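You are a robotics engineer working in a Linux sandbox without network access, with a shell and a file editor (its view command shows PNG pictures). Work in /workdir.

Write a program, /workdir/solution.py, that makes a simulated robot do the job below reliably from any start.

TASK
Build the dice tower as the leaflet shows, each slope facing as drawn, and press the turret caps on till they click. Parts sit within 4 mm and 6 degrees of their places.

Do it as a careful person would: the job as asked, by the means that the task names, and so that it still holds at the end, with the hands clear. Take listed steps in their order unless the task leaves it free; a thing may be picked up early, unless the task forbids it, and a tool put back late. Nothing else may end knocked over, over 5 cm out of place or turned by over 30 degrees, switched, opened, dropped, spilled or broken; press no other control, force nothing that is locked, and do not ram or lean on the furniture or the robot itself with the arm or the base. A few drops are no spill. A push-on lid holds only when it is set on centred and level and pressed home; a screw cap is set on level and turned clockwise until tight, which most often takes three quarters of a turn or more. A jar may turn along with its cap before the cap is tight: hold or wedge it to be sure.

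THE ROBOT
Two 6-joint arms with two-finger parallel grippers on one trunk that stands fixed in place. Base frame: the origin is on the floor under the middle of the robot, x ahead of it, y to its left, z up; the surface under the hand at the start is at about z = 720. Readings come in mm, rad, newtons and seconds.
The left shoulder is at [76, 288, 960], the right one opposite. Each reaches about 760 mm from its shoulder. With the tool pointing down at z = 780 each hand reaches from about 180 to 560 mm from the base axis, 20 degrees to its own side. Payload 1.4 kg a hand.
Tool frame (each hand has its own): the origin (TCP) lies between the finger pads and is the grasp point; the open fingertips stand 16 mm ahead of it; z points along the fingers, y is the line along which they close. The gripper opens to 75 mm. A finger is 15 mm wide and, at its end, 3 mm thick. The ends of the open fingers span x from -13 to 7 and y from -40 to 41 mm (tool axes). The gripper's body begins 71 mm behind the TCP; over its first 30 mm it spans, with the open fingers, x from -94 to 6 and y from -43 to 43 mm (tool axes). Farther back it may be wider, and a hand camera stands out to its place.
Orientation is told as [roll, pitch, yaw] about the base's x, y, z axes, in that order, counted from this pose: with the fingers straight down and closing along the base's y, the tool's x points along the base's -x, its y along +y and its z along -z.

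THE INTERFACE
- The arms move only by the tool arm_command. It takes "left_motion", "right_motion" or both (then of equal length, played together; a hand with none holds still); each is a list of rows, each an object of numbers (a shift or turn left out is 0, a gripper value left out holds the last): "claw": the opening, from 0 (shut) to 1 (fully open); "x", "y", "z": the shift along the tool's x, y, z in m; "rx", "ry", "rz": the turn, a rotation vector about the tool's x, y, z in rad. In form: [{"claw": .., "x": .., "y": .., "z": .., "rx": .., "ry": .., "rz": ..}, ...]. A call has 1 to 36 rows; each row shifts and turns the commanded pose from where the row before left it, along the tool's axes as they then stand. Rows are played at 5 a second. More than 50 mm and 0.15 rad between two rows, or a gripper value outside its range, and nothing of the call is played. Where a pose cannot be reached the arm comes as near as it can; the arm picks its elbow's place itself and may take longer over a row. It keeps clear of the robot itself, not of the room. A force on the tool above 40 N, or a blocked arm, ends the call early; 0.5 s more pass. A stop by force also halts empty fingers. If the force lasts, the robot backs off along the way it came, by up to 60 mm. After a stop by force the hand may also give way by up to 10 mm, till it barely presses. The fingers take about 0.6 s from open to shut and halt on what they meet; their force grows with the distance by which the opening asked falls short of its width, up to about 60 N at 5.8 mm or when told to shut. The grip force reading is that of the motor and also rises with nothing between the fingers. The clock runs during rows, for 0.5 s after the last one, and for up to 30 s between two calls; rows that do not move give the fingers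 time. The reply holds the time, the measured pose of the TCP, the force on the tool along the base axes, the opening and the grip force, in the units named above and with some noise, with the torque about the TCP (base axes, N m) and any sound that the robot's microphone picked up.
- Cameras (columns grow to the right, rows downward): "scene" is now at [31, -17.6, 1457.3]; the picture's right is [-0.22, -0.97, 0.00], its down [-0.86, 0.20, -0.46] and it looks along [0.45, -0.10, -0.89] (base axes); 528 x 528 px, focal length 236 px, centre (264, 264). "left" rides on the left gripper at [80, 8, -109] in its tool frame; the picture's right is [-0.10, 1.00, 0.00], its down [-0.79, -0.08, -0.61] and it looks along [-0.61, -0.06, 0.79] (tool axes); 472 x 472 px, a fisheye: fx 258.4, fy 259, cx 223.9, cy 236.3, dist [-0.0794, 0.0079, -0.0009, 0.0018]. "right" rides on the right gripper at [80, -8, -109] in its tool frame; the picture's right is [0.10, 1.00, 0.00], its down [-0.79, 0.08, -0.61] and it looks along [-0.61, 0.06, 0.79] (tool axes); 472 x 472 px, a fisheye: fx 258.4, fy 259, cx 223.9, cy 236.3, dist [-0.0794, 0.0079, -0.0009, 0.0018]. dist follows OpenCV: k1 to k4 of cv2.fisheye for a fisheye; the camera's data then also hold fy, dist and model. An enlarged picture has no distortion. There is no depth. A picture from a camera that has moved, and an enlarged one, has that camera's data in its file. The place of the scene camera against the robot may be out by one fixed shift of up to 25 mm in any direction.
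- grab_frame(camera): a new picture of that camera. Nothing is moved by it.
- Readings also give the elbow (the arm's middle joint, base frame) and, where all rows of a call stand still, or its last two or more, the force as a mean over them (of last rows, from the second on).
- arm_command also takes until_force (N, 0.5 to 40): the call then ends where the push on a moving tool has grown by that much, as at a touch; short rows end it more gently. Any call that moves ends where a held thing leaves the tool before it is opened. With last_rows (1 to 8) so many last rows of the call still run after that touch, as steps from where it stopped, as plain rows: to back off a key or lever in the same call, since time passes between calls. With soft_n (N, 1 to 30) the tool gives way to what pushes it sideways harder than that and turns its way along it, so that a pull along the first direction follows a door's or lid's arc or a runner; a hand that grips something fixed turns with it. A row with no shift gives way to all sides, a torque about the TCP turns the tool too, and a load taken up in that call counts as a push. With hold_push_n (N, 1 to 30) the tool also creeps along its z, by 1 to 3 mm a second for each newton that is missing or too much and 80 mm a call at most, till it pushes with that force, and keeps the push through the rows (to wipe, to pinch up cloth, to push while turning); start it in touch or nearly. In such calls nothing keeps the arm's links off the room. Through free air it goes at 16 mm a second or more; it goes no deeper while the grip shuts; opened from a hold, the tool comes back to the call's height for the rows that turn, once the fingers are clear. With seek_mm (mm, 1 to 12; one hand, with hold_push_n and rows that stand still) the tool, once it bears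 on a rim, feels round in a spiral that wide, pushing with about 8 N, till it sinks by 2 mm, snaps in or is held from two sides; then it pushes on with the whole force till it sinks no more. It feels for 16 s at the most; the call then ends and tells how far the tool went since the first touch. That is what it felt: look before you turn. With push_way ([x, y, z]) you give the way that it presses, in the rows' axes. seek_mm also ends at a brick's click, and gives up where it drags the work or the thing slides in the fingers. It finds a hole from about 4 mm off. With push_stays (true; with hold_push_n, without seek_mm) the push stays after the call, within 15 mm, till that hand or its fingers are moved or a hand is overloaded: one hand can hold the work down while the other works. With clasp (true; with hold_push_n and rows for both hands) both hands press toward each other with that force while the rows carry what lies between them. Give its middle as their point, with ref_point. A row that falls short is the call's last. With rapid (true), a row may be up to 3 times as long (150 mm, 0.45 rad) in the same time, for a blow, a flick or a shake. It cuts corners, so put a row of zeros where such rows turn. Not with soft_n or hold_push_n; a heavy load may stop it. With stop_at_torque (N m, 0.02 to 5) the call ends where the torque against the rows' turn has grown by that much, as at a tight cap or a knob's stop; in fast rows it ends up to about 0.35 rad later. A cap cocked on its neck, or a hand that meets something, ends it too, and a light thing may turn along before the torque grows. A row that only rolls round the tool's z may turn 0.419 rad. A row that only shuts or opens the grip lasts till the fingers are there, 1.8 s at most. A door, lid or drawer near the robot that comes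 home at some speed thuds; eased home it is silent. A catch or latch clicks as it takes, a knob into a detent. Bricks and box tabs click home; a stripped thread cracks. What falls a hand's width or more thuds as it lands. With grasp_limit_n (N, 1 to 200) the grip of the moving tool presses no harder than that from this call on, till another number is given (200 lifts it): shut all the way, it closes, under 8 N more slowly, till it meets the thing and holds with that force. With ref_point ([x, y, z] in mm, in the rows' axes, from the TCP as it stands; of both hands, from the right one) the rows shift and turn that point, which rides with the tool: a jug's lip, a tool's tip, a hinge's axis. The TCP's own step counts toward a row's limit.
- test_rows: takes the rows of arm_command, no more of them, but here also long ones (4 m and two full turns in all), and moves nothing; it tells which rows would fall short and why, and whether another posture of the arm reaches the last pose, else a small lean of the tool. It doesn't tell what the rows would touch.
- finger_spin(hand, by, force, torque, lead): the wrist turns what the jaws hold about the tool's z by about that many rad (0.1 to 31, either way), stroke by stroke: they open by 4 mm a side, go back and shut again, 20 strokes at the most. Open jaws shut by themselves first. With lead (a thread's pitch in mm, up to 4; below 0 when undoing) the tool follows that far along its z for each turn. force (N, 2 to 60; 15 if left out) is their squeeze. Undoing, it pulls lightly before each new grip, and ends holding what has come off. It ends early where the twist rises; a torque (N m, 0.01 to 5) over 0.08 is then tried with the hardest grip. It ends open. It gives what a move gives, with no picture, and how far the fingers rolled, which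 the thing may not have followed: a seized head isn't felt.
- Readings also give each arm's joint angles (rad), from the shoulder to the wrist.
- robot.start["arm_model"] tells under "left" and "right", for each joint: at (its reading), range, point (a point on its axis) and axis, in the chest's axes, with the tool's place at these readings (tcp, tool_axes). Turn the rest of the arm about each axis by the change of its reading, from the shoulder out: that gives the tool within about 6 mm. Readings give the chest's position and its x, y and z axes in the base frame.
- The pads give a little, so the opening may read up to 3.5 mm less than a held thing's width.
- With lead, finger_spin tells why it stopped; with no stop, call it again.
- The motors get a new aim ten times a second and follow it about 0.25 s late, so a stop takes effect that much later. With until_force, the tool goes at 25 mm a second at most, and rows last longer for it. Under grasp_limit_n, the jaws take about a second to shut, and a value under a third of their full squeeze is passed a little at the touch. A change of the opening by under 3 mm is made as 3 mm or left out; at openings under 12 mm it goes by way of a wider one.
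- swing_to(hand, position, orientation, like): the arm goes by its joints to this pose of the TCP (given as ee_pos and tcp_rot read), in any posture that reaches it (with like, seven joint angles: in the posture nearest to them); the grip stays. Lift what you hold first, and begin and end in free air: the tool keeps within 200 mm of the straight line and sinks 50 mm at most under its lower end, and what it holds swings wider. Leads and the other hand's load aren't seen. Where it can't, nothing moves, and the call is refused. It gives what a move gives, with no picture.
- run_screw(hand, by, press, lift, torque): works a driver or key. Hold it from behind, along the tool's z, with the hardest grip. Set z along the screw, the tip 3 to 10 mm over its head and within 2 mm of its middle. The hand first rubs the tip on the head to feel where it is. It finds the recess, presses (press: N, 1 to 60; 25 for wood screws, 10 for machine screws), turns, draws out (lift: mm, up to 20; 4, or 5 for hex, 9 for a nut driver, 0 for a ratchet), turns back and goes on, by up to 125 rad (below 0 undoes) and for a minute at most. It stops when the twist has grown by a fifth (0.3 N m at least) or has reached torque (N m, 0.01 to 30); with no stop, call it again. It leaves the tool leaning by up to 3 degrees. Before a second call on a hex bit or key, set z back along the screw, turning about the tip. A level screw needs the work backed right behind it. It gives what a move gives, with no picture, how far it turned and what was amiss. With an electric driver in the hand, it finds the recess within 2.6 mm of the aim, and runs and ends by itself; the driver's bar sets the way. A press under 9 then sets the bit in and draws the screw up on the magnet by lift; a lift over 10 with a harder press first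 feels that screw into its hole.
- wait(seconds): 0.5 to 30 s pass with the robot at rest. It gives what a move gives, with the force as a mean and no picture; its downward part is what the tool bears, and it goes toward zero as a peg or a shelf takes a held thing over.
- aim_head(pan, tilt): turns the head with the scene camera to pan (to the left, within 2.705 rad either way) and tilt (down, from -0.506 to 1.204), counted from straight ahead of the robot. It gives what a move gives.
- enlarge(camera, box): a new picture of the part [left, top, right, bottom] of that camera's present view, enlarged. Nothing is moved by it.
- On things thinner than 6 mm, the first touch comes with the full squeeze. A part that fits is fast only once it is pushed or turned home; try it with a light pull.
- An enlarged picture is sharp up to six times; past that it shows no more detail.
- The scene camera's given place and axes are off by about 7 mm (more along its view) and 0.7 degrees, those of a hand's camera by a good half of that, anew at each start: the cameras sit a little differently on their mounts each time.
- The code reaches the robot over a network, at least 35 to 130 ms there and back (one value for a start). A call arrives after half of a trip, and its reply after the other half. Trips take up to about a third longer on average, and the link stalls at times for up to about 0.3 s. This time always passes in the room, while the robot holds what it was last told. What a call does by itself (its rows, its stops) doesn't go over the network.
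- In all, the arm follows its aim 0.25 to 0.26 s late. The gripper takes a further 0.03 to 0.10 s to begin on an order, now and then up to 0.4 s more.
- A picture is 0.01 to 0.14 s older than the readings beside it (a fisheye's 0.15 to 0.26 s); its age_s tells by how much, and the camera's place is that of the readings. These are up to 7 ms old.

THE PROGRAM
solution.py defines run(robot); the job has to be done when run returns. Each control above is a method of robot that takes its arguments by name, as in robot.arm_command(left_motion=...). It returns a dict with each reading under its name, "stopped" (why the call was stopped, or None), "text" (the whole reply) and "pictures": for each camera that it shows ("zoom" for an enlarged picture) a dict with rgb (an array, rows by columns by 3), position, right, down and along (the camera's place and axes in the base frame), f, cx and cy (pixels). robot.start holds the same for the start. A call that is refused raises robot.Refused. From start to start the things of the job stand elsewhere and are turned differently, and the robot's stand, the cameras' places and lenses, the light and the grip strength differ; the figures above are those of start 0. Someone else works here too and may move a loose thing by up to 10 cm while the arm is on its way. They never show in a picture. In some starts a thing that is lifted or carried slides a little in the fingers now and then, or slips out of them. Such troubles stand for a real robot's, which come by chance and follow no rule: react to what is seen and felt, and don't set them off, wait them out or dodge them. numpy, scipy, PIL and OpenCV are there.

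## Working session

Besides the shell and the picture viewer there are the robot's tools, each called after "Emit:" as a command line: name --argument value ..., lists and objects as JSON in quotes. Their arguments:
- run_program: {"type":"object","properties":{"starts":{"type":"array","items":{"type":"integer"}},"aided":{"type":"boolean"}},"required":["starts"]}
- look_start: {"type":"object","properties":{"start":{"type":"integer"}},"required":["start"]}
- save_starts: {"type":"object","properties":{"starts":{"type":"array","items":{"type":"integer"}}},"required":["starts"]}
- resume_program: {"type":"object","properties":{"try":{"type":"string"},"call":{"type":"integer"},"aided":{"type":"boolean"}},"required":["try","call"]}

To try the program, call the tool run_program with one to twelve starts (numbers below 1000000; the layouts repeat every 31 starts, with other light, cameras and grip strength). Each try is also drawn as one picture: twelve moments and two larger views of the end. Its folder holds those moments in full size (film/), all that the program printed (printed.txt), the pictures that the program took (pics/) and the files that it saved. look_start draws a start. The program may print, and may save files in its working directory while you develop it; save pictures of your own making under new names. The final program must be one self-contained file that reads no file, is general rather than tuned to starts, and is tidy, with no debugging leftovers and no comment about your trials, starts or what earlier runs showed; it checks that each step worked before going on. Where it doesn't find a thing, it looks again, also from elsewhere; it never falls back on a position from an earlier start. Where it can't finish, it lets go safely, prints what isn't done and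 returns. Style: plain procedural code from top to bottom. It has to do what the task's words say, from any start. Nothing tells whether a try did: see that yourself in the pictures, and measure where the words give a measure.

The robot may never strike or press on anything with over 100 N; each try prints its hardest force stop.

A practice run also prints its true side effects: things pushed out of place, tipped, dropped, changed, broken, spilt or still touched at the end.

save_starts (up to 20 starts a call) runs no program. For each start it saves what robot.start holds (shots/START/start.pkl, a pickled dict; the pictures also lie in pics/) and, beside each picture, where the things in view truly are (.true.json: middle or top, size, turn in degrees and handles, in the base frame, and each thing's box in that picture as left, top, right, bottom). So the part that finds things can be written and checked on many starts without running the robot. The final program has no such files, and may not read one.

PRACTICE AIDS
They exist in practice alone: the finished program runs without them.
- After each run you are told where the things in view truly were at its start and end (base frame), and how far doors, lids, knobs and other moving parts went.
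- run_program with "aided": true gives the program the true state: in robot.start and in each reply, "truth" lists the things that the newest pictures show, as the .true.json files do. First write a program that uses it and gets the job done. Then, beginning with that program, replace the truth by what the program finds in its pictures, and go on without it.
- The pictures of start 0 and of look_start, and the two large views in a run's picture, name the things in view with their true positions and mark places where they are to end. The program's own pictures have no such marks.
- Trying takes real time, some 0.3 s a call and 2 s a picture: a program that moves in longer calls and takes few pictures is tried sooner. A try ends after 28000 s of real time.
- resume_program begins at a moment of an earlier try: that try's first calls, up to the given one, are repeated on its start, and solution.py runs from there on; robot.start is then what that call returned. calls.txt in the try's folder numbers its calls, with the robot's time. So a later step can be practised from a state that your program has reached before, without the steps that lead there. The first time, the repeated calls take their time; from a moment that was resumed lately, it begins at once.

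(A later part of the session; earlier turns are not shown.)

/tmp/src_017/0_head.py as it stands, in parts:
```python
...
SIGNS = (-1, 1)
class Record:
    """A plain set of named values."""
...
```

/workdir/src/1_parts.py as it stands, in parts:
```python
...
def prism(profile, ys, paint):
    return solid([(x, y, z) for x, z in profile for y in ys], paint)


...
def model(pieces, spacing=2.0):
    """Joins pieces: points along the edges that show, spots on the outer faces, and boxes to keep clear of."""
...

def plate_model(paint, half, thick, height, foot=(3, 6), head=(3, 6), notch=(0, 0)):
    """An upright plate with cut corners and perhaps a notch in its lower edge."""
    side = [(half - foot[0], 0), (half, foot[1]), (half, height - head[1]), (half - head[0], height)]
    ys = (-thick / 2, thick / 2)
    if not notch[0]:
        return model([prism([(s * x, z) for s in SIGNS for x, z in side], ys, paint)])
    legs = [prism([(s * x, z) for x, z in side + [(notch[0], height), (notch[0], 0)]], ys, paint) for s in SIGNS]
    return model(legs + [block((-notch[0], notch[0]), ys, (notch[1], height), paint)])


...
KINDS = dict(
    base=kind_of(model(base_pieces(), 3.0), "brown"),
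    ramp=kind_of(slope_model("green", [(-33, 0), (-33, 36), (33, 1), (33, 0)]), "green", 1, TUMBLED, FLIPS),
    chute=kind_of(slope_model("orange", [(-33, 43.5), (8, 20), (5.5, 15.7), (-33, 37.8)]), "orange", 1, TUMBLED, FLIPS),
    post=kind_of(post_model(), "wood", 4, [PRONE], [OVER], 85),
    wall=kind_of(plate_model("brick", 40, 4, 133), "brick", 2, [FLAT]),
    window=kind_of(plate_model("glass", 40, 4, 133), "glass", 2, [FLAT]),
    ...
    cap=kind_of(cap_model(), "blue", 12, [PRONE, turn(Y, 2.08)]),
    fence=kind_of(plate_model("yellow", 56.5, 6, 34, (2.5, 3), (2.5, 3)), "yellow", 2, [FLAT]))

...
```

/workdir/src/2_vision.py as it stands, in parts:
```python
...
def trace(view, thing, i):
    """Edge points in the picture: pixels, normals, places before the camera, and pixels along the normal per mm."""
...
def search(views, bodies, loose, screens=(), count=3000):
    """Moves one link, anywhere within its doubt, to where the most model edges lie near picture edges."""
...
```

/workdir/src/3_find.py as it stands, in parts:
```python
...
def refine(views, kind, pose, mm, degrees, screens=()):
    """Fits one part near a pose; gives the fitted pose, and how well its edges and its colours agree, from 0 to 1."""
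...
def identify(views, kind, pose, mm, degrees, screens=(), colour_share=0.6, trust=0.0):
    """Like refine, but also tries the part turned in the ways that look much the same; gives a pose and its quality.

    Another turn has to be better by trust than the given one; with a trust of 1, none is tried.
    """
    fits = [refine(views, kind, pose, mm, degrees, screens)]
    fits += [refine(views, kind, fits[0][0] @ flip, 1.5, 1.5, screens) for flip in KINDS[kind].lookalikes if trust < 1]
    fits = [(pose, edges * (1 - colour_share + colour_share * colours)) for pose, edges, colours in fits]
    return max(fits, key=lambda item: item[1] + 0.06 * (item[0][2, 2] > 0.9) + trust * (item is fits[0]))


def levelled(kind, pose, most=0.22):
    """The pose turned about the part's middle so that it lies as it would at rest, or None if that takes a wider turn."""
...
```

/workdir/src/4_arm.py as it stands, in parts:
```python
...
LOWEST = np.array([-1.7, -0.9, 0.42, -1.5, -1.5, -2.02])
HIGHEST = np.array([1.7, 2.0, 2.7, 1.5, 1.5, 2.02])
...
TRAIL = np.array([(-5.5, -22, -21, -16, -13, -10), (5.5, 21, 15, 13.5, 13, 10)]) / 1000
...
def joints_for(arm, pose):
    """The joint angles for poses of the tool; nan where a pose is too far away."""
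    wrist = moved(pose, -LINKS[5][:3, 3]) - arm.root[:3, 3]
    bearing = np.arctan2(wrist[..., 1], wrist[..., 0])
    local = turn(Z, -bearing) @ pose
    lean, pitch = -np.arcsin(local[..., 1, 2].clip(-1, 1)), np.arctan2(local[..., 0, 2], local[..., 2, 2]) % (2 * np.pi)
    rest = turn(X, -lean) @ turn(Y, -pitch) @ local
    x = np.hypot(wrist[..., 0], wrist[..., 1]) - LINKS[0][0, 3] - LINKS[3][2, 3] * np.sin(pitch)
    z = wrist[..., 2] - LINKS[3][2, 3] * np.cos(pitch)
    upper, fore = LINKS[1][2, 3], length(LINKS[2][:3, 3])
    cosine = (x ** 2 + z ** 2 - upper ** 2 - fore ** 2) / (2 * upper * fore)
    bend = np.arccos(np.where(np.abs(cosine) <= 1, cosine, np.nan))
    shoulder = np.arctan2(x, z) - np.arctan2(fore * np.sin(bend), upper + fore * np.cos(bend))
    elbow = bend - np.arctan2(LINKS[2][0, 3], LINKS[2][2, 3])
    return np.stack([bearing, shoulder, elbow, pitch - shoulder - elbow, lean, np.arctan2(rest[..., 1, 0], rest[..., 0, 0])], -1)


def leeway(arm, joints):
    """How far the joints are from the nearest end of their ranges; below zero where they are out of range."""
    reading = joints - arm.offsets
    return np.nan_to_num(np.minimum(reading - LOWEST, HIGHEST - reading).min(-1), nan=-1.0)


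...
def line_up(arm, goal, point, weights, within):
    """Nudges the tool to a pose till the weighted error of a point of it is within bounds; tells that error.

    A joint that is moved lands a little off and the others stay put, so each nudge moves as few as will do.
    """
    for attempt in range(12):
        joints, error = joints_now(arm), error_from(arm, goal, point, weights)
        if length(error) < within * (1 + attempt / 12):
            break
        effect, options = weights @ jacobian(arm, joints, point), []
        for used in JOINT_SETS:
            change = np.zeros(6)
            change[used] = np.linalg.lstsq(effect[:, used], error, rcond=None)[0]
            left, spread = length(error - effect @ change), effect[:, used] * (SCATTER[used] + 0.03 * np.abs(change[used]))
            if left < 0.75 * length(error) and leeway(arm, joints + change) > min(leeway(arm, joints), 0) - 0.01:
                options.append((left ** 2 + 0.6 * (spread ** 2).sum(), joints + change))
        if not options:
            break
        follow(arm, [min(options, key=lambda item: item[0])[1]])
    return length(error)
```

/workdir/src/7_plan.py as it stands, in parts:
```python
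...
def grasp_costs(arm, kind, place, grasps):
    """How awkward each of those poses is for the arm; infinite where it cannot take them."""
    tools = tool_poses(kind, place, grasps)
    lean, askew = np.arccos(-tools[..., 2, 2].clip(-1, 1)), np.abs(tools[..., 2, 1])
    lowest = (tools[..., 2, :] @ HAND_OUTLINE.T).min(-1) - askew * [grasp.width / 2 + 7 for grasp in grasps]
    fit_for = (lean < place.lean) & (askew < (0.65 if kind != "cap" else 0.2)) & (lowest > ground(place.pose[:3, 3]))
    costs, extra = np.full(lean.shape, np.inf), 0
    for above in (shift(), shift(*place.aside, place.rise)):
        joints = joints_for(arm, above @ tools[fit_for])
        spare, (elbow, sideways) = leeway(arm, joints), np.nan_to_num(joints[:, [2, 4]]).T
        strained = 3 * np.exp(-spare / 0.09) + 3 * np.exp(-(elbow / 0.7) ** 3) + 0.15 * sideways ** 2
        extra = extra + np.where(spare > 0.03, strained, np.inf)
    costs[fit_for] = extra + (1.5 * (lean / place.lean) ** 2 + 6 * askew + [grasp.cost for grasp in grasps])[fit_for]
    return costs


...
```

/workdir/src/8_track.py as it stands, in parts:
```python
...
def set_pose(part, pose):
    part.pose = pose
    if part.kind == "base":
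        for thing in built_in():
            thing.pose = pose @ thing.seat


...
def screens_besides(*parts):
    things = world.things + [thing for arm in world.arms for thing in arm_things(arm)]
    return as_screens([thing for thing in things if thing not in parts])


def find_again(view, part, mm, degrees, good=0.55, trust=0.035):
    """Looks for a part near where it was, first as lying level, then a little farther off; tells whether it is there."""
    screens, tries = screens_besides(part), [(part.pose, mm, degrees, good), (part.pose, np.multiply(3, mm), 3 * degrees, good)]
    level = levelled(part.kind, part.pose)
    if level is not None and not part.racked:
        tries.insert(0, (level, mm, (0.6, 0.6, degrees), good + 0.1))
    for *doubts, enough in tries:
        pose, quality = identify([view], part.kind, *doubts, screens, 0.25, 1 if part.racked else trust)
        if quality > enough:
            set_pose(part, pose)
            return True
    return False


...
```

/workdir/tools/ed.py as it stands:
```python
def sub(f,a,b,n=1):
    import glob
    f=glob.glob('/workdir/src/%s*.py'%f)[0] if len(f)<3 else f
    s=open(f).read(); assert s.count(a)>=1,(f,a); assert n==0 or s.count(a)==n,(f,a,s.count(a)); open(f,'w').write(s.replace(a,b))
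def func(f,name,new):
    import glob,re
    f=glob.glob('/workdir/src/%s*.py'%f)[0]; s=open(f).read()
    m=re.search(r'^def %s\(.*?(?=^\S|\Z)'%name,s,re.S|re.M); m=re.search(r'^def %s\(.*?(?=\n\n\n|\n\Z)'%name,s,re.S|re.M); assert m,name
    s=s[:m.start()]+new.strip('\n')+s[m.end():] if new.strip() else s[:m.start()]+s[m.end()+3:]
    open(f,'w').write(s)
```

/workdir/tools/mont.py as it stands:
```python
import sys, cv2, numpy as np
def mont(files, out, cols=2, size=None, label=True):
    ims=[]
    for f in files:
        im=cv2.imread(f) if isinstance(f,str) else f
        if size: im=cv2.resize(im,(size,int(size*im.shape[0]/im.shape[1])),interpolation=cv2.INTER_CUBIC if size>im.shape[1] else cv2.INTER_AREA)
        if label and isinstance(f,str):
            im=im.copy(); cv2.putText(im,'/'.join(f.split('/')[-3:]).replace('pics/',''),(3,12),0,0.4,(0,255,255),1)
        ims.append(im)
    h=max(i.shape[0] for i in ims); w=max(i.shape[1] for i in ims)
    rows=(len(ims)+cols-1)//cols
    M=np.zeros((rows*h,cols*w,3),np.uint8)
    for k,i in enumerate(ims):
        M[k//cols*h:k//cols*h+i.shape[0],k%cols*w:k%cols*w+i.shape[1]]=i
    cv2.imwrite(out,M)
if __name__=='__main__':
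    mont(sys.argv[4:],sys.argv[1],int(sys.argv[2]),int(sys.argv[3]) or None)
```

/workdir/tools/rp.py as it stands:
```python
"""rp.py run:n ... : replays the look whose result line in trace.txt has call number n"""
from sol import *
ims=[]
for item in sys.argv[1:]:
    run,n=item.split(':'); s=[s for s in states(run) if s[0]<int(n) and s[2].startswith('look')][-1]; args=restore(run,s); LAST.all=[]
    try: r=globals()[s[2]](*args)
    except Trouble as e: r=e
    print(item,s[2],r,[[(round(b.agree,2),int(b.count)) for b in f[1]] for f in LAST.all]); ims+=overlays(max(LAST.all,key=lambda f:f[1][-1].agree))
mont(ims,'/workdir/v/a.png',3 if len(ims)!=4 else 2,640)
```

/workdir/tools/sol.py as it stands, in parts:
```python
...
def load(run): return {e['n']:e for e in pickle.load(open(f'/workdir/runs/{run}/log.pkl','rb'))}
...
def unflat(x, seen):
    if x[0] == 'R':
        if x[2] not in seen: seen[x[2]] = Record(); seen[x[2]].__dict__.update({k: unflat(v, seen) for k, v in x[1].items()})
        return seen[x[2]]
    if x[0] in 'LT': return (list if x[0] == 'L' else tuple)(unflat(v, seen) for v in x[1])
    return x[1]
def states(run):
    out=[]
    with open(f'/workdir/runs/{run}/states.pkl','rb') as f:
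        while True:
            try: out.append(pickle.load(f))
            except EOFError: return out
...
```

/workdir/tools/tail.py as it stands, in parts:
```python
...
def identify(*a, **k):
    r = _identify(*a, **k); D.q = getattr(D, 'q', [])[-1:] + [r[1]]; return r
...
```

View /workdir/v/a.png

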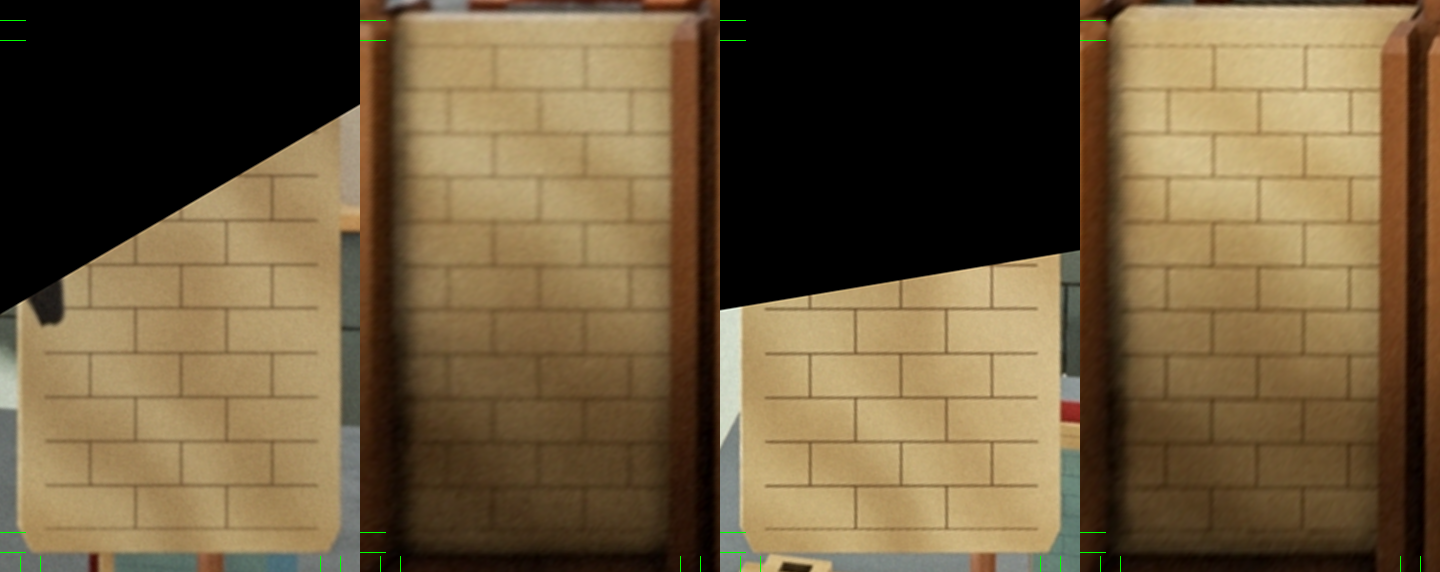

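```bash
cd /workdir && cat > /tmp/e.py <<'E'
import sys; sys.path.insert(0,'tools')
from ed import *
sub('1','''def plate_model(paint, half, thick, height, foot=(3, 6), head=(3, 6), notch=(0, 0)):
    """An upright plate with cut corners and perhaps a notch in its lower edge."""
    side = [(half - foot[0], 0), (half, foot[1]), (half, height - head[1]), (half - head[0], height)]
    ys = (-thick / 2, thick / 2)
    if not notch[0]:
        return model([prism([(s * x, z) for s in SIGNS for x, z in side], ys, paint)])
''','''def plate_model(paint, half, thick, height, cut=(3, 6), notch=(0, 0), printed=()):
    """An upright plate with cut corners, and perhaps a notch in its lower edge or lines printed at some heights."""
    side = [(half - cut[0], 0), (half, cut[1]), (half, height - cut[1]), (half - cut[0], height)]
    ys = (-thick / 2, thick / 2)
    if not notch[0]:
        lines = [np.array([(-16, y, z), (16, y, z), (0, np.sign(y), 0), (0, np.sign(y), 0)]) for y in ys for z in printed]
        return model([prism([(s * x, z) for s in SIGNS for x, z in side], ys, paint), Record(planes=None, lines=lines)])
''')
sub('1','plate_model("brick", 40, 4, 133)','plate_model("brick", 40, 4, 133, printed=(6, 17))')
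sub('1','34, (2.5, 3), (2.5, 3))','34, (2.5, 3))')
sub('4','bend = np.arccos(np.where(np.abs(cosine) <= 1, cosine, np.nan))','bend = np.arccos(np.clip(cosine, -1, 1))')
sub('4','"""The joint angles for poses of the tool; nan where a pose is too far away."""','"""The joint angles for poses of the tool; out of range where a pose is too far away."""')
sub('4','np.nan_to_num(np.minimum(reading - LOWEST, HIGHEST - reading).min(-1), nan=-1.0)','np.minimum(reading - LOWEST, HIGHEST - reading).min(-1)')
sub('7','np.nan_to_num(joints[:, [2, 4]]).T','joints[:, [2, 4]].T')
sub('4','leeway(arm, joints + change) > min(leeway(arm, joints), 0) - 0.01:','leeway(arm, joints + change) > min(leeway(arm, joints) - 0.001, 0.04):')
sub('3','''    fits = [refine(views, kind, pose, mm, degrees, screens)]
    fits += [refine(views, kind, fits[0][0] @ flip, 1.5, 1.5, screens) for flip in KINDS[kind].lookalikes if trust < 1]
''','''    fits = [refine(views, kind, pose, mm, degrees, screens)]
    fits += [refine(views, kind, fits[0][0] @ flip, 1.5, 1.5, screens) for flip in KINDS[kind].lookalikes if trust < 1]
    for (turned, edges, _), flip in zip(fits[1:], KINDS[kind].lookalikes):
        if edges > fits[0][1]:
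            fits[0] = max(fits[0], refine(views, kind, turned @ flip, 1.5, 1.5, screens), key=lambda item: item[1])
''')
func('8','find_again','''def find_again(view, part, mm, degrees, good=0.55, trust=0.035):
    """Looks for a part near where it was, also as lying level, then a little farther off; tells whether it is there."""
    screens, level = screens_besides(part), None if part.racked else levelled(part.kind, part.pose)
    for scale in (1, 3):
        starts = [(part.pose, scale * degrees, 0)] + [(level, (0.6, 0.6, scale * degrees), 0.06)] * (level is not None)
        fits = [(*identify([view], part.kind, pose, np.multiply(scale, mm), doubt, screens, 0.25, 1 if part.racked else trust),
                 bonus) for pose, doubt, bonus in starts]
        pose, quality, _ = max(fits, key=lambda item: item[1] + item[2])
        if quality > good:
            set_pose(part, pose)
            return True
    return False
''')
E
python3 /tmp/e.py; python3 tools/rp.py 021_start2:662 021_start10:203 | sed 's/(\[<.*>\], //; s/np.float64//g' | cut -c1-300
for s in 2 5 8 12 18; do echo "== $s"; for n in $(grep "RAISE.*left the tool" runs/021_start$s/trace.txt | awk '{print $1}'); do tools/show 021_start$s $((n-25)) $n 150 | grep -E "plan_hop|set_fingers 0|find_in|RAISE|post_watch|hover_at" | tail -4 | sed 's/ q\[.*//; s/Trouble.*stopped in//; s/ vs truth.*//' | cut -c1-120; done; done
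```

```text
021_start2:662 look_at_work (0.8623853211009175)) [[((0.87), 798), ((0.86), 795), ((0.95), 1076), ((0.91), 773), ((0.89), 1457), ((0.82), 426), ((0.85), 561), ((0.88), 924), ((0.86), 436)]]
021_start10:203 look_at_part True [[((0.93), 334)], [((0.78), 334)], [((0.79), 349)], [((0.79), 349)], [((0.35), 324)], [((0.76), 334)], [((0.75), 349)], [((0.75), 349)], [((0.93), 334)]]
== 2
 210 449.9 = plan_hop left grasp[0 0 26 58] T[694 243 751 50] place[383 -110 832 -13] T[377 -108 863 50]
 230 489.4 = set_fingers 0.0 -> 57.5
 232 492.1 = find_in_fingers True q 0.74 grip [13.5 0.5 22.8 -0.6 -128.7 1.4]
 234 496.4 RAISE build_in  row 8 (left hand): the held thing left the tool; the commanded pose is n
== 5
 760 1450.2 = plan_hop left grasp[-2 0 8 22] T[420 354 750 0] place[375 189 739 56] T[380 196 750 0]
 769 1477.8 = set_fingers 0.0 -> 20.2
 771 1480.4 RAISE take  row 7 (left hand): the held thing left the tool; the commanded pose is now 
1011 1980.5 = set_fingers 0.0 -> 20.2
1013 1983.2 = find_in_fingers True q 0.79 grip [6.5 -0.2 15.9 162.9 0.4 -75.3]
1016 1993.6 = find_in_fingers True q 0.79 grip [6.1 -0.5 16.5 -163.6 0.0 75.0]
1020 2000.0 RAISE line_up  row 5 (left hand): the held thing left the tool; the commanded pose is n
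== 8
 507 946.3 = plan_hop right grasp[0 0 118 4] T[534 -400 854 20] place[374 -192 743 -13] T[372 -192 868 20]
 516 969.2 = set_fingers 0.0 -> 3.2
 518 971.8 = find_in_fingers True q 0.78 grip [43.3 -0.5 118.2 -0.6 -159.3 -0.5]
 520 976.5 RAISE build_in  row 13 (right hand): the held thing left the tool; the commanded pose i
== 12
 104 285.6 = plan_hop left grasp[0 24 28 66] T[467 397 765 31] place[359 -73 745 -13] T[365 -45 779 40]
 119 313.4 = set_fingers 0.0 -> 65.4
 121 316.0 = find_in_fingers True q 0.84 grip [-1.1 0.6 43.8 -105.1 -104.2 38.4]
 123 320.5 RAISE build_in  row 9 (left hand): the held thing left the tool; the commanded pose is n
== 18
1124 2278.7 = plan_hop left grasp[-2 0 10 22] T[613 271 738 50] place[359 110 728 -24] T[362 116 745 40]
1136 2309.5 = set_fingers 0.0 -> 19.9
1138 2312.2 = find_in_fingers True q 0.89 grip [-5.1 0.2 17.4 -0.1 140.8 0.3]
1140 2315.8 RAISE set_down  row 7 (left hand): the held thing left the tool; the commanded pose is 
1150 2334.1 = plan_hop left grasp[-2 0 10 22] T[564 240 738 50] place[326 119 728 -71] T[331 125 745 40]
1157 2349.2 = set_fingers 0.0 -> 20.6
1159 2351.8 = find_in_fingers True q 0.80 grip [-6.0 0.4 19.1 0.2 141.7 -0.5]
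1161 2357.5 RAISE set_down  row 17 (left hand): the held thing left the tool; the commanded pose is
1191 2413.6 RAISE take Replan() 
1191 2413.6 = plan_hop left grasp[11 1 11 19] T[380 160 810 45] place[412 46 720 -131] T[399 57 737 44]
1193 2426.2 = find_in_fingers True q 0.75 grip [-0.6 1.2 24.8 164.3 1.7 -66.5]
1198 2434.7 RAISE set_down  row 7 (left hand): the held thing left the tool; the commanded pose is 
```

```bash
cd /workdir && cat > tools/caps.py <<'E'
import sys,glob,re
rows=[]
for f in sorted(glob.glob('/workdir/runs/%s*/trace.txt'%sys.argv[1])):
    cur=None
    for l in open(f):
        l=re.sub(' +',' ',l.strip()); w=l.split()
        if len(w)<3: continue
        if w[2]=='take' and 'cap@' in l:
            m=re.search(r'cap@\[(.*?)\] grasp\[(.*?)\] T\[(.*?)\]',l); c=m[1].split()
            cur=dict(run=f.split('/')[-2][9:],n=w[0],tilt=int(c[4]),g=m[2].replace('-0','0'),lean=m[3].split()[3],at=' '.join(c[:3]),gap='',end='',grip='',tr=''); rows.append(cur)
        elif cur and w[2]=='do_step': cur=None
        elif cur and '= set_fingers 0.0' in l: cur['gap']=w[-1]
        elif cur and '= look_at_part' in l and not cur['gap']: cur['tr']=(re.search(r'vs truth (\[.*?\])',l) or ['',''])[1]; cur['q']=w[6]
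        elif cur and '= find_in_fingers' in l and not cur['grip']: cur['grip']=re.search(r'grip \[(\S+ \S+ \S+)',l)[1]
        elif cur and w[2]=='RAISE' and not cur['end']: cur['end']=w[3]+':'+('drop' if 'left the tool' in l else 'miss' if 'missed' in l else 'notwhere' if 'not where' in l else 'replan' if 'Replan' in l else l.split('(')[1][:25])
if len(sys.argv)>2:
    for r in rows:
        if eval(sys.argv[2],r.copy()): print(r['run'],r['n'],r['at'],'tilt',r['tilt'],'g',r['g'],'lean',r['lean'],'q',r.get('q'),'gap',r['gap'],'grip',r['grip'],r['end'])
else:
    import collections; S=collections.defaultdict(list)
    for r in rows: S[(min((0,90,119),key=lambda t:abs(t-r['tilt'])),r['g'].split()[3],'steep' if int(r['lean'])<30 else 'lean')].append(r['gap']+('!'+r['end'].split(':')[1][:4] if r['end'] else ''))
    for k in sorted(S): print(k,' '.join(S[k]))
E
python3 tools/caps.py 021
```

```text
(0, '22', 'lean') 20.7
(0, '22', 'steep') 20.5 20.8 19.9 20.7 20.5 20.1 19.8 20.5 20.5 !notw !notw 20.1 !notw !notw !notw 20.5 20.2 20.2 20.6 20.6 20.3 20.7 20.7 20.2 20.4 20.9 19.8 20.8 19.8 20.8!'the 20.8 20.6 20.6 20.8 20.0 20.2 20.2 20.6 20.8
(90, '22', 'lean') 20.2 20.2 20.3 19.3!repl 20.1 20.1 20.1 0.0!miss 0.0!miss 20.1 !notw 20.1 0.0!miss 0.0!miss 20.1 20.1 20.1 !notw !notw !notw 20.1 !notw !notw !notw !notw !notw !notw !notw 19.8!'the 20.2 20.2 20.2 0.0!miss 0.0!miss 20.2 0.0!miss 20.2 20.3 19.9 20.4 19.9 !repl !notw 20.2 20.2 19.9!drop 20.6!drop 19.2!repl 20.1 20.1 20.1 20.4 20.8 20.0 20.8!repl 20.8 20.2 20.2 20.2!drop
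(90, '22', 'steep') 20.1 !notw 20.9 20.1 20.3 20.2!repl 20.0!repl 20.2 20.3 20.1 20.1 !notw 20.2!drop !notw
(90, '30', 'lean') 30.2 30.0
(90, '33', 'lean') !'SVD
(90, '33', 'steep') !notw !notw !repl
(119, '22', 'steep') 19.4 20.5 !repl !notw 20.1 20.2 20.2 20.2 20.2 20.2 20.2
(119, '25', 'steep') 20.1!miss
```

```bash
cd /workdir && python3 tools/caps.py 021 "'miss' in end or 'notw' in end" | cut -c1-130; tools/show 021_start15 0 2000 150 | grep -B7 -m1 "have missed" | sed 's/ q\[.*//'
```

```text
11 947 381 300 739 tilt 90 g -2 0 10 22 lean 45 q 0.75 gap 0.0 grip  take:miss
11 977 383 304 739 tilt 90 g -2 0 10 22 lean 45 q 0.79 gap 0.0 grip  take:miss
11 1042 290 492 731 tilt 90 g -2 0 10 22 lean 40 q 0.00 gap  grip  take:notwhere
11 1160 390 306 739 tilt 90 g -2 0 10 22 lean 45 q 0.74 gap 0.0 grip  take:miss
11 1191 378 313 739 tilt 90 g -2 0 10 22 lean 45 q 0.77 gap 0.0 grip  take:miss
11 1225 383 327 737 tilt 117 g 2 0 5 25 lean 2 q 0.73 gap 20.1 grip  take:miss
11 1256 389 320 754 tilt 121 g -2 0 8 22 lean 16 q 0.22 gap  grip  take:notwhere
12 843 365 310 739 tilt 90 g -2 0 9 22 lean 5 q 0.28 gap  grip  take:notwhere
12 863 366 313 730 tilt 79 g -2 -5 15 33 lean 21 q 0.33 gap  grip  take:notwhere
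12 981 267 508 720 tilt 0 g 0 0 11 22 lean 0 q 0.49 gap  grip  take:notwhere
12 995 258 504 734 tilt 6 g 0 0 11 22 lean 6 q 0.42 gap  grip  take:notwhere
12 1122 369 320 739 tilt 90 g 2 0 10 22 lean 45 q 0.28 gap  grip  take:notwhere
12 1142 358 318 728 tilt 83 g -6 -7 16 33 lean 4 q 0.30 gap  grip  take:notwhere
12 1156 255 506 730 tilt 5 g 0 0 11 22 lean 2 q 0.35 gap  grip  take:notwhere
12 1171 260 505 720 tilt 0 g -1 0 11 22 lean 20 q 0.46 gap  grip  take:notwhere
12 1190 370 314 739 tilt 90 g 2 0 10 22 lean 45 q 0.33 gap  grip  take:notwhere
12 1209 366 322 739 tilt 90 g -2 0 12 22 lean 40 q 0.18 gap  grip  take:notwhere
12 1228 269 503 729 tilt 5 g 1 0 11 22 lean 10 q 0.35 gap  grip  take:notwhere
12 1380 381 303 743 tilt 87 g -2 0 10 22 lean 47 q 0.27 gap  grip  take:notwhere
12 1394 372 302 739 tilt 90 g -2 0 12 22 lean 40 q 0.41 gap  grip  take:notwhere
12 1414 379 307 739 tilt 90 g -2 0 10 22 lean 45 q 0.27 gap  grip  take:notwhere
12 1434 373 310 744 tilt 82 g -2 0 10 22 lean 32 q 0.43 gap  grip  take:notwhere
12 1454 381 302 744 tilt 79 g -1 0 11 22 lean 44 q 0.31 gap  grip  take:notwhere
12 1474 380 302 744 tilt 84 g -2 0 10 22 lean 34 q 0.09 gap  grip  take:notwhere
12 1487 372 303 739 tilt 90 g 2 0 10 22 lean 45 q 0.26 gap  grip  take:notwhere
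15 980 390 280 739 tilt 90 g -2 0 10 22 lean 45 q 0.82 gap 0.0 grip  take:miss
15 1010 387 280 739 tilt 90 g -2 0 10 22 lean 45 q 0.80 gap 0.0 grip  take:miss
15 1182 399 287 739 tilt 90 g 2 0 10 22 lean 45 q 0.77 gap 0.0 grip  take:miss
18 931 221 231 726 tilt 67 g -1 0 13 22 lean 47 q 0.30 gap  grip  take:notwhere
4 766 419 120 731 tilt 90 g -2 0 8 22 lean 0 q 0.06 gap  grip  take:notwhere
5 884 503 111 724 tilt 91 g -6 0 7 22 lean 12 q 0.13 gap  grip  take:notwhere
 980 1841.3 take left cap@[390 280 739 96 90] grasp[-2 0 10 22] T[392 264 746 45] 
 981 1846.4 = set_fingers 42.0 -> 42.1
 983 1852.5 = look_at_part True q 0.82 [-0.4 -0.1 2.5][-0.7 -0.1 -0.1] tilt 89.3 vs truth [-16.9 -234.8 10.6]
 984 1854.3 = line_up 1.12 in 1
 986 1856.8 = look_at_part True q 0.82 [0.4 -0.0 -1.2][-0.1 -0.0 -0.2] tilt 89.1 vs truth [-16.6 -234.8 9.4]
 998 1875.9 = line_up 9.35 in 12
 999 1877.5 = set_fingers 0.0 -> 0.0
 999 1877.5 RAISE take Trouble('the fingers have missed the cap') 
```

```bash
cd /workdir && python3 - <<'E'
import pickle,numpy as np
for run,a,b in (('021_start15',987,998),('021_start11',955,965)):
  R=pickle.load(open(f'/workdir/runs/{run}/readings.pkl','rb'))
  for n,name,r,aims in R:
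    if a<=n<=b and name not in('truth','enlarge') and n%3==0: print(n,r['left_ee_pos'],r['left_contact_force'],np.round(r['left_joint angles'],3)[[1,3,4]],np.round(aims[0][1:4],3))
E
python3 tools/rp.py 021_start12:846 021_start12:1125 021_start12:984 021_start15:986 021_start4:769 021_start5:887 | sed 's/np.float64//g' | cut -c1-140; grep -E "^ *(843|844|845|846|847|848|849|850) .*look_at" runs/021_start12/trace.txt | cut -c1-100
```

```text
987 [398.4, 259.0, 753.2] [0.1, 1.2, 3.0] [1.058 1.536 1.   ] [1.079 1.532 0.98 ]
990 [398.6, 258.9, 753.1] [0.0, 0.2, 7.1] [1.065 1.525 1.012] [1.089 1.53  0.975]
993 [398.4, 259.4, 755.6] [-4.0, 1.3, 5.1] [1.087 1.491 1.059] [1.12  1.494 1.008]
996 [397.5, 259.5, 755.7] [-4.1, 0.4, 5.9] [1.096 1.473 1.082] [1.136 1.469 1.028]
957 [392.7, 280.7, 756.2] [1.2, -0.3, 6.1] [1.07  1.531 1.044] [1.101 1.531 1.007]
960 [391.6, 281.3, 756.2] [1.6, -0.9, 7.7] [1.072 1.529 1.049] [1.102 1.531 0.998]
963 [392.5, 280.6, 757.2] [-1.0, -1.7, 9.4] [1.082 1.515 1.066] [1.118 1.522 1.004]
021_start12:846 look_at_part False [[((0.32), 124)], [((0.36), 124)], [((0.3), 122)], [((0.27), 124)]]
021_start12:1125 look_at_part False [[((0.41), 81)], [((0.44), 79)], [((0.32), 76)], [((0.32), 79)]]
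021_start12:984 look_at_part False [[((0.39), 64)], [((0.47), 66)], [((0.49), 89)], [((0.45), 66)]]
021_start15:986 look_at_part True [[((0.82), 79)], [((0.86), 80)]]
021_start4:769 look_at_part False [[((0.04), 124)], [((0.04), 124)], [((0.29), 7)], [((0.25), 4)]]
021_start5:887 look_at_part False [[((0.11), 84)], [((0.12), 82)], [((0.17), 46)], [((0.15), 46)]]
 846 1628.2   = look_at_part False q 0.28 [0.0 0.0 0.0][0.0 0.0 0.0] tilt 90.0 vs truth [-9.8 -3.0 0
```

View /workdir/v/a.png

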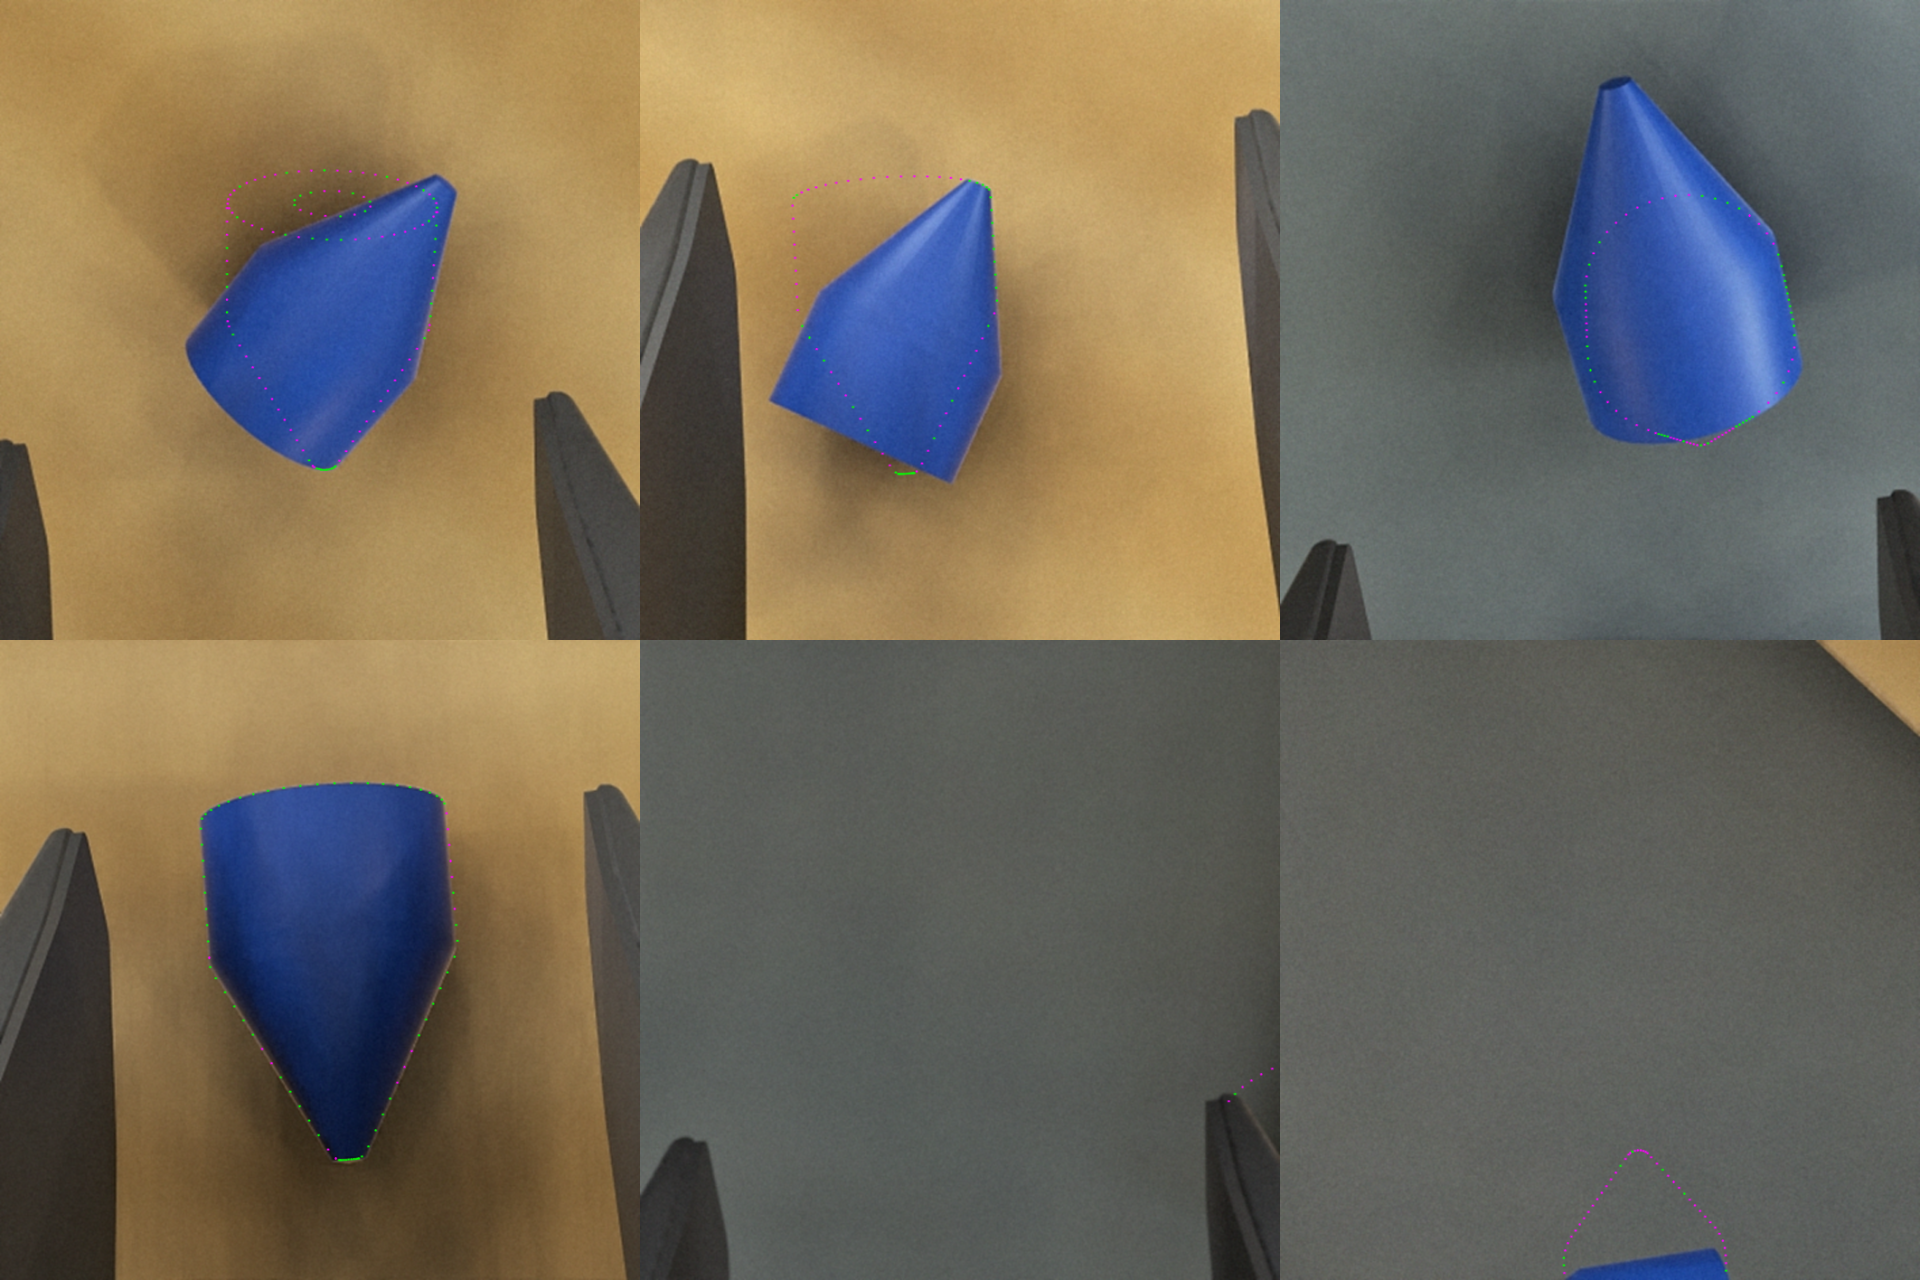

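```bash
cd /workdir && sed -n '/^def find_parts/,/^def [a-z_]*(/p;/^def proposals/,/^def /p' src/3_find.py | grep -v '^$'; grep -n "^def " src/3_find.py | tr '\n' ' '; cat > /tmp/q.py <<'E'
import sys; sys.path.insert(0,'tools')
from sol import *
T=[]
for st in (0,3,4,5,8,17,18):
    for s in states('021_start%d'%st)[::7]:
        w=unflat(s[4],{})[0]; T+=[a.trail-TRAIL for a in w.arms]
T=np.array(T)*1e3; print(np.percentile(T,[0,1,50,99,100],axis=0).round().reshape(5,12))
E
python3 /tmp/q.py
```

```text
def find_parts(view, kind, wanted, rests, unsure=2.0, good=0.55):
    """Looks over the whole table for so many parts of a kind, besides the things that are known."""
    step = np.clip(KINDS[kind].model.radius / 14, 4, 9)
    places = np.stack(np.meshgrid(np.arange(160, 810, step), np.arange(-680, 680, step), [0.0]), -1).reshape(-1, 3)
    places[:, 2] = ground(places)
    local = moved(inverse(chained(view.chain)), places)
    pictured = (np.abs(pixels(view, local) / view.size - 0.5) < 0.5).all(1) & (local[:, 2] > 2 * KINDS[kind].model.radius)
    places = places[pictured & (depth_inside(world.table, places) > -15)]
    for leaflet in all_of("leaflet"):
        places = places[box_distances(places + UP, leaflet.pose, KINDS["leaflet"].model.boxes) > 0]
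    screens, found = as_screens(world.things), []
    tried = [item for rest in rests for item in candidates(view, kind, rest, places, step, screens, 3 * wanted + 2)]
    tried.sort(key=lambda item: -item[0])
    fitted = [identify([view], kind, pose, (0.55 * step, 0.55 * step, unsure), 3, screens)
              for score, pose in tried[:4 * wanted + min(2 * len(rests), 24)] if score > 0.5 * tried[0][0]]
    for pose, quality in sorted(fitted, key=lambda item: -item[1]):
        mirage = any(thing.kind == kind and near(kind, thing.pose, pose, 12, 12) for thing in world.mirages)
        if len(found) < wanted and quality > good and not mirage and overlap(kind, pose, world.things + found) < 0.25:
            found.append(new_thing(kind, pose))
    return found
def take_stock(view, rack):
16:def paint_likeness(): 28:def colour_numbers(rgb): 33:def likeness(view, points, paints): 39:def paint_numbers(names): 43:def colour_match(views, thing, screens): 54:def map_table(view): 84:def new_thing(kind, pose): 92:def all_of(kind): 96:def depth_inside(polygon, points): 102:def ground(points, inset=0): 110:def resting(kind, rest): 117:def scan(view, kind, rest, places, step, screens): 159:def candidates(view, kind, rest, places, step, screens, most): 176:def untwisted(kind, pose, before): 181:def refine(views, kind, pose, mm, degrees, screens=()): 190:def near(kind, a, b, mm, degrees): 199:def overlap(kind, pose, things): 205:def box_distances(points, pose, boxes): 211:def as_screens(things): 215:def identify(views, kind, pose, mm, degrees, screens=(), colour_share=0.6, trust=0.0): 229:def levelled(kind, pose, most=0.22): 241:def settled(kind, pose, mm=10): 253:def find_parts(view, kind, wanted, rests, unsure=2.0, good=0.55): 275:def take_stock(view, rack): [[-13.  nan  nan  nan -22.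 -14.  -3.  nan  nan  nan -10.  -8.]
 [-12.  nan  nan  nan -10.  -9.  -2.  nan  nan  nan  -6.  -4.]
 [ -3.  nan  nan  nan  -1.   0.   4.  nan  nan  nan   1.   2.]
 [  3.  nan  nan  nan   7.   9.  16.  nan  nan  nan  15.  14.]
 [  3.  nan  nan  nan  15.  11.  16.  nan  nan  nan  29.  29.]]
```

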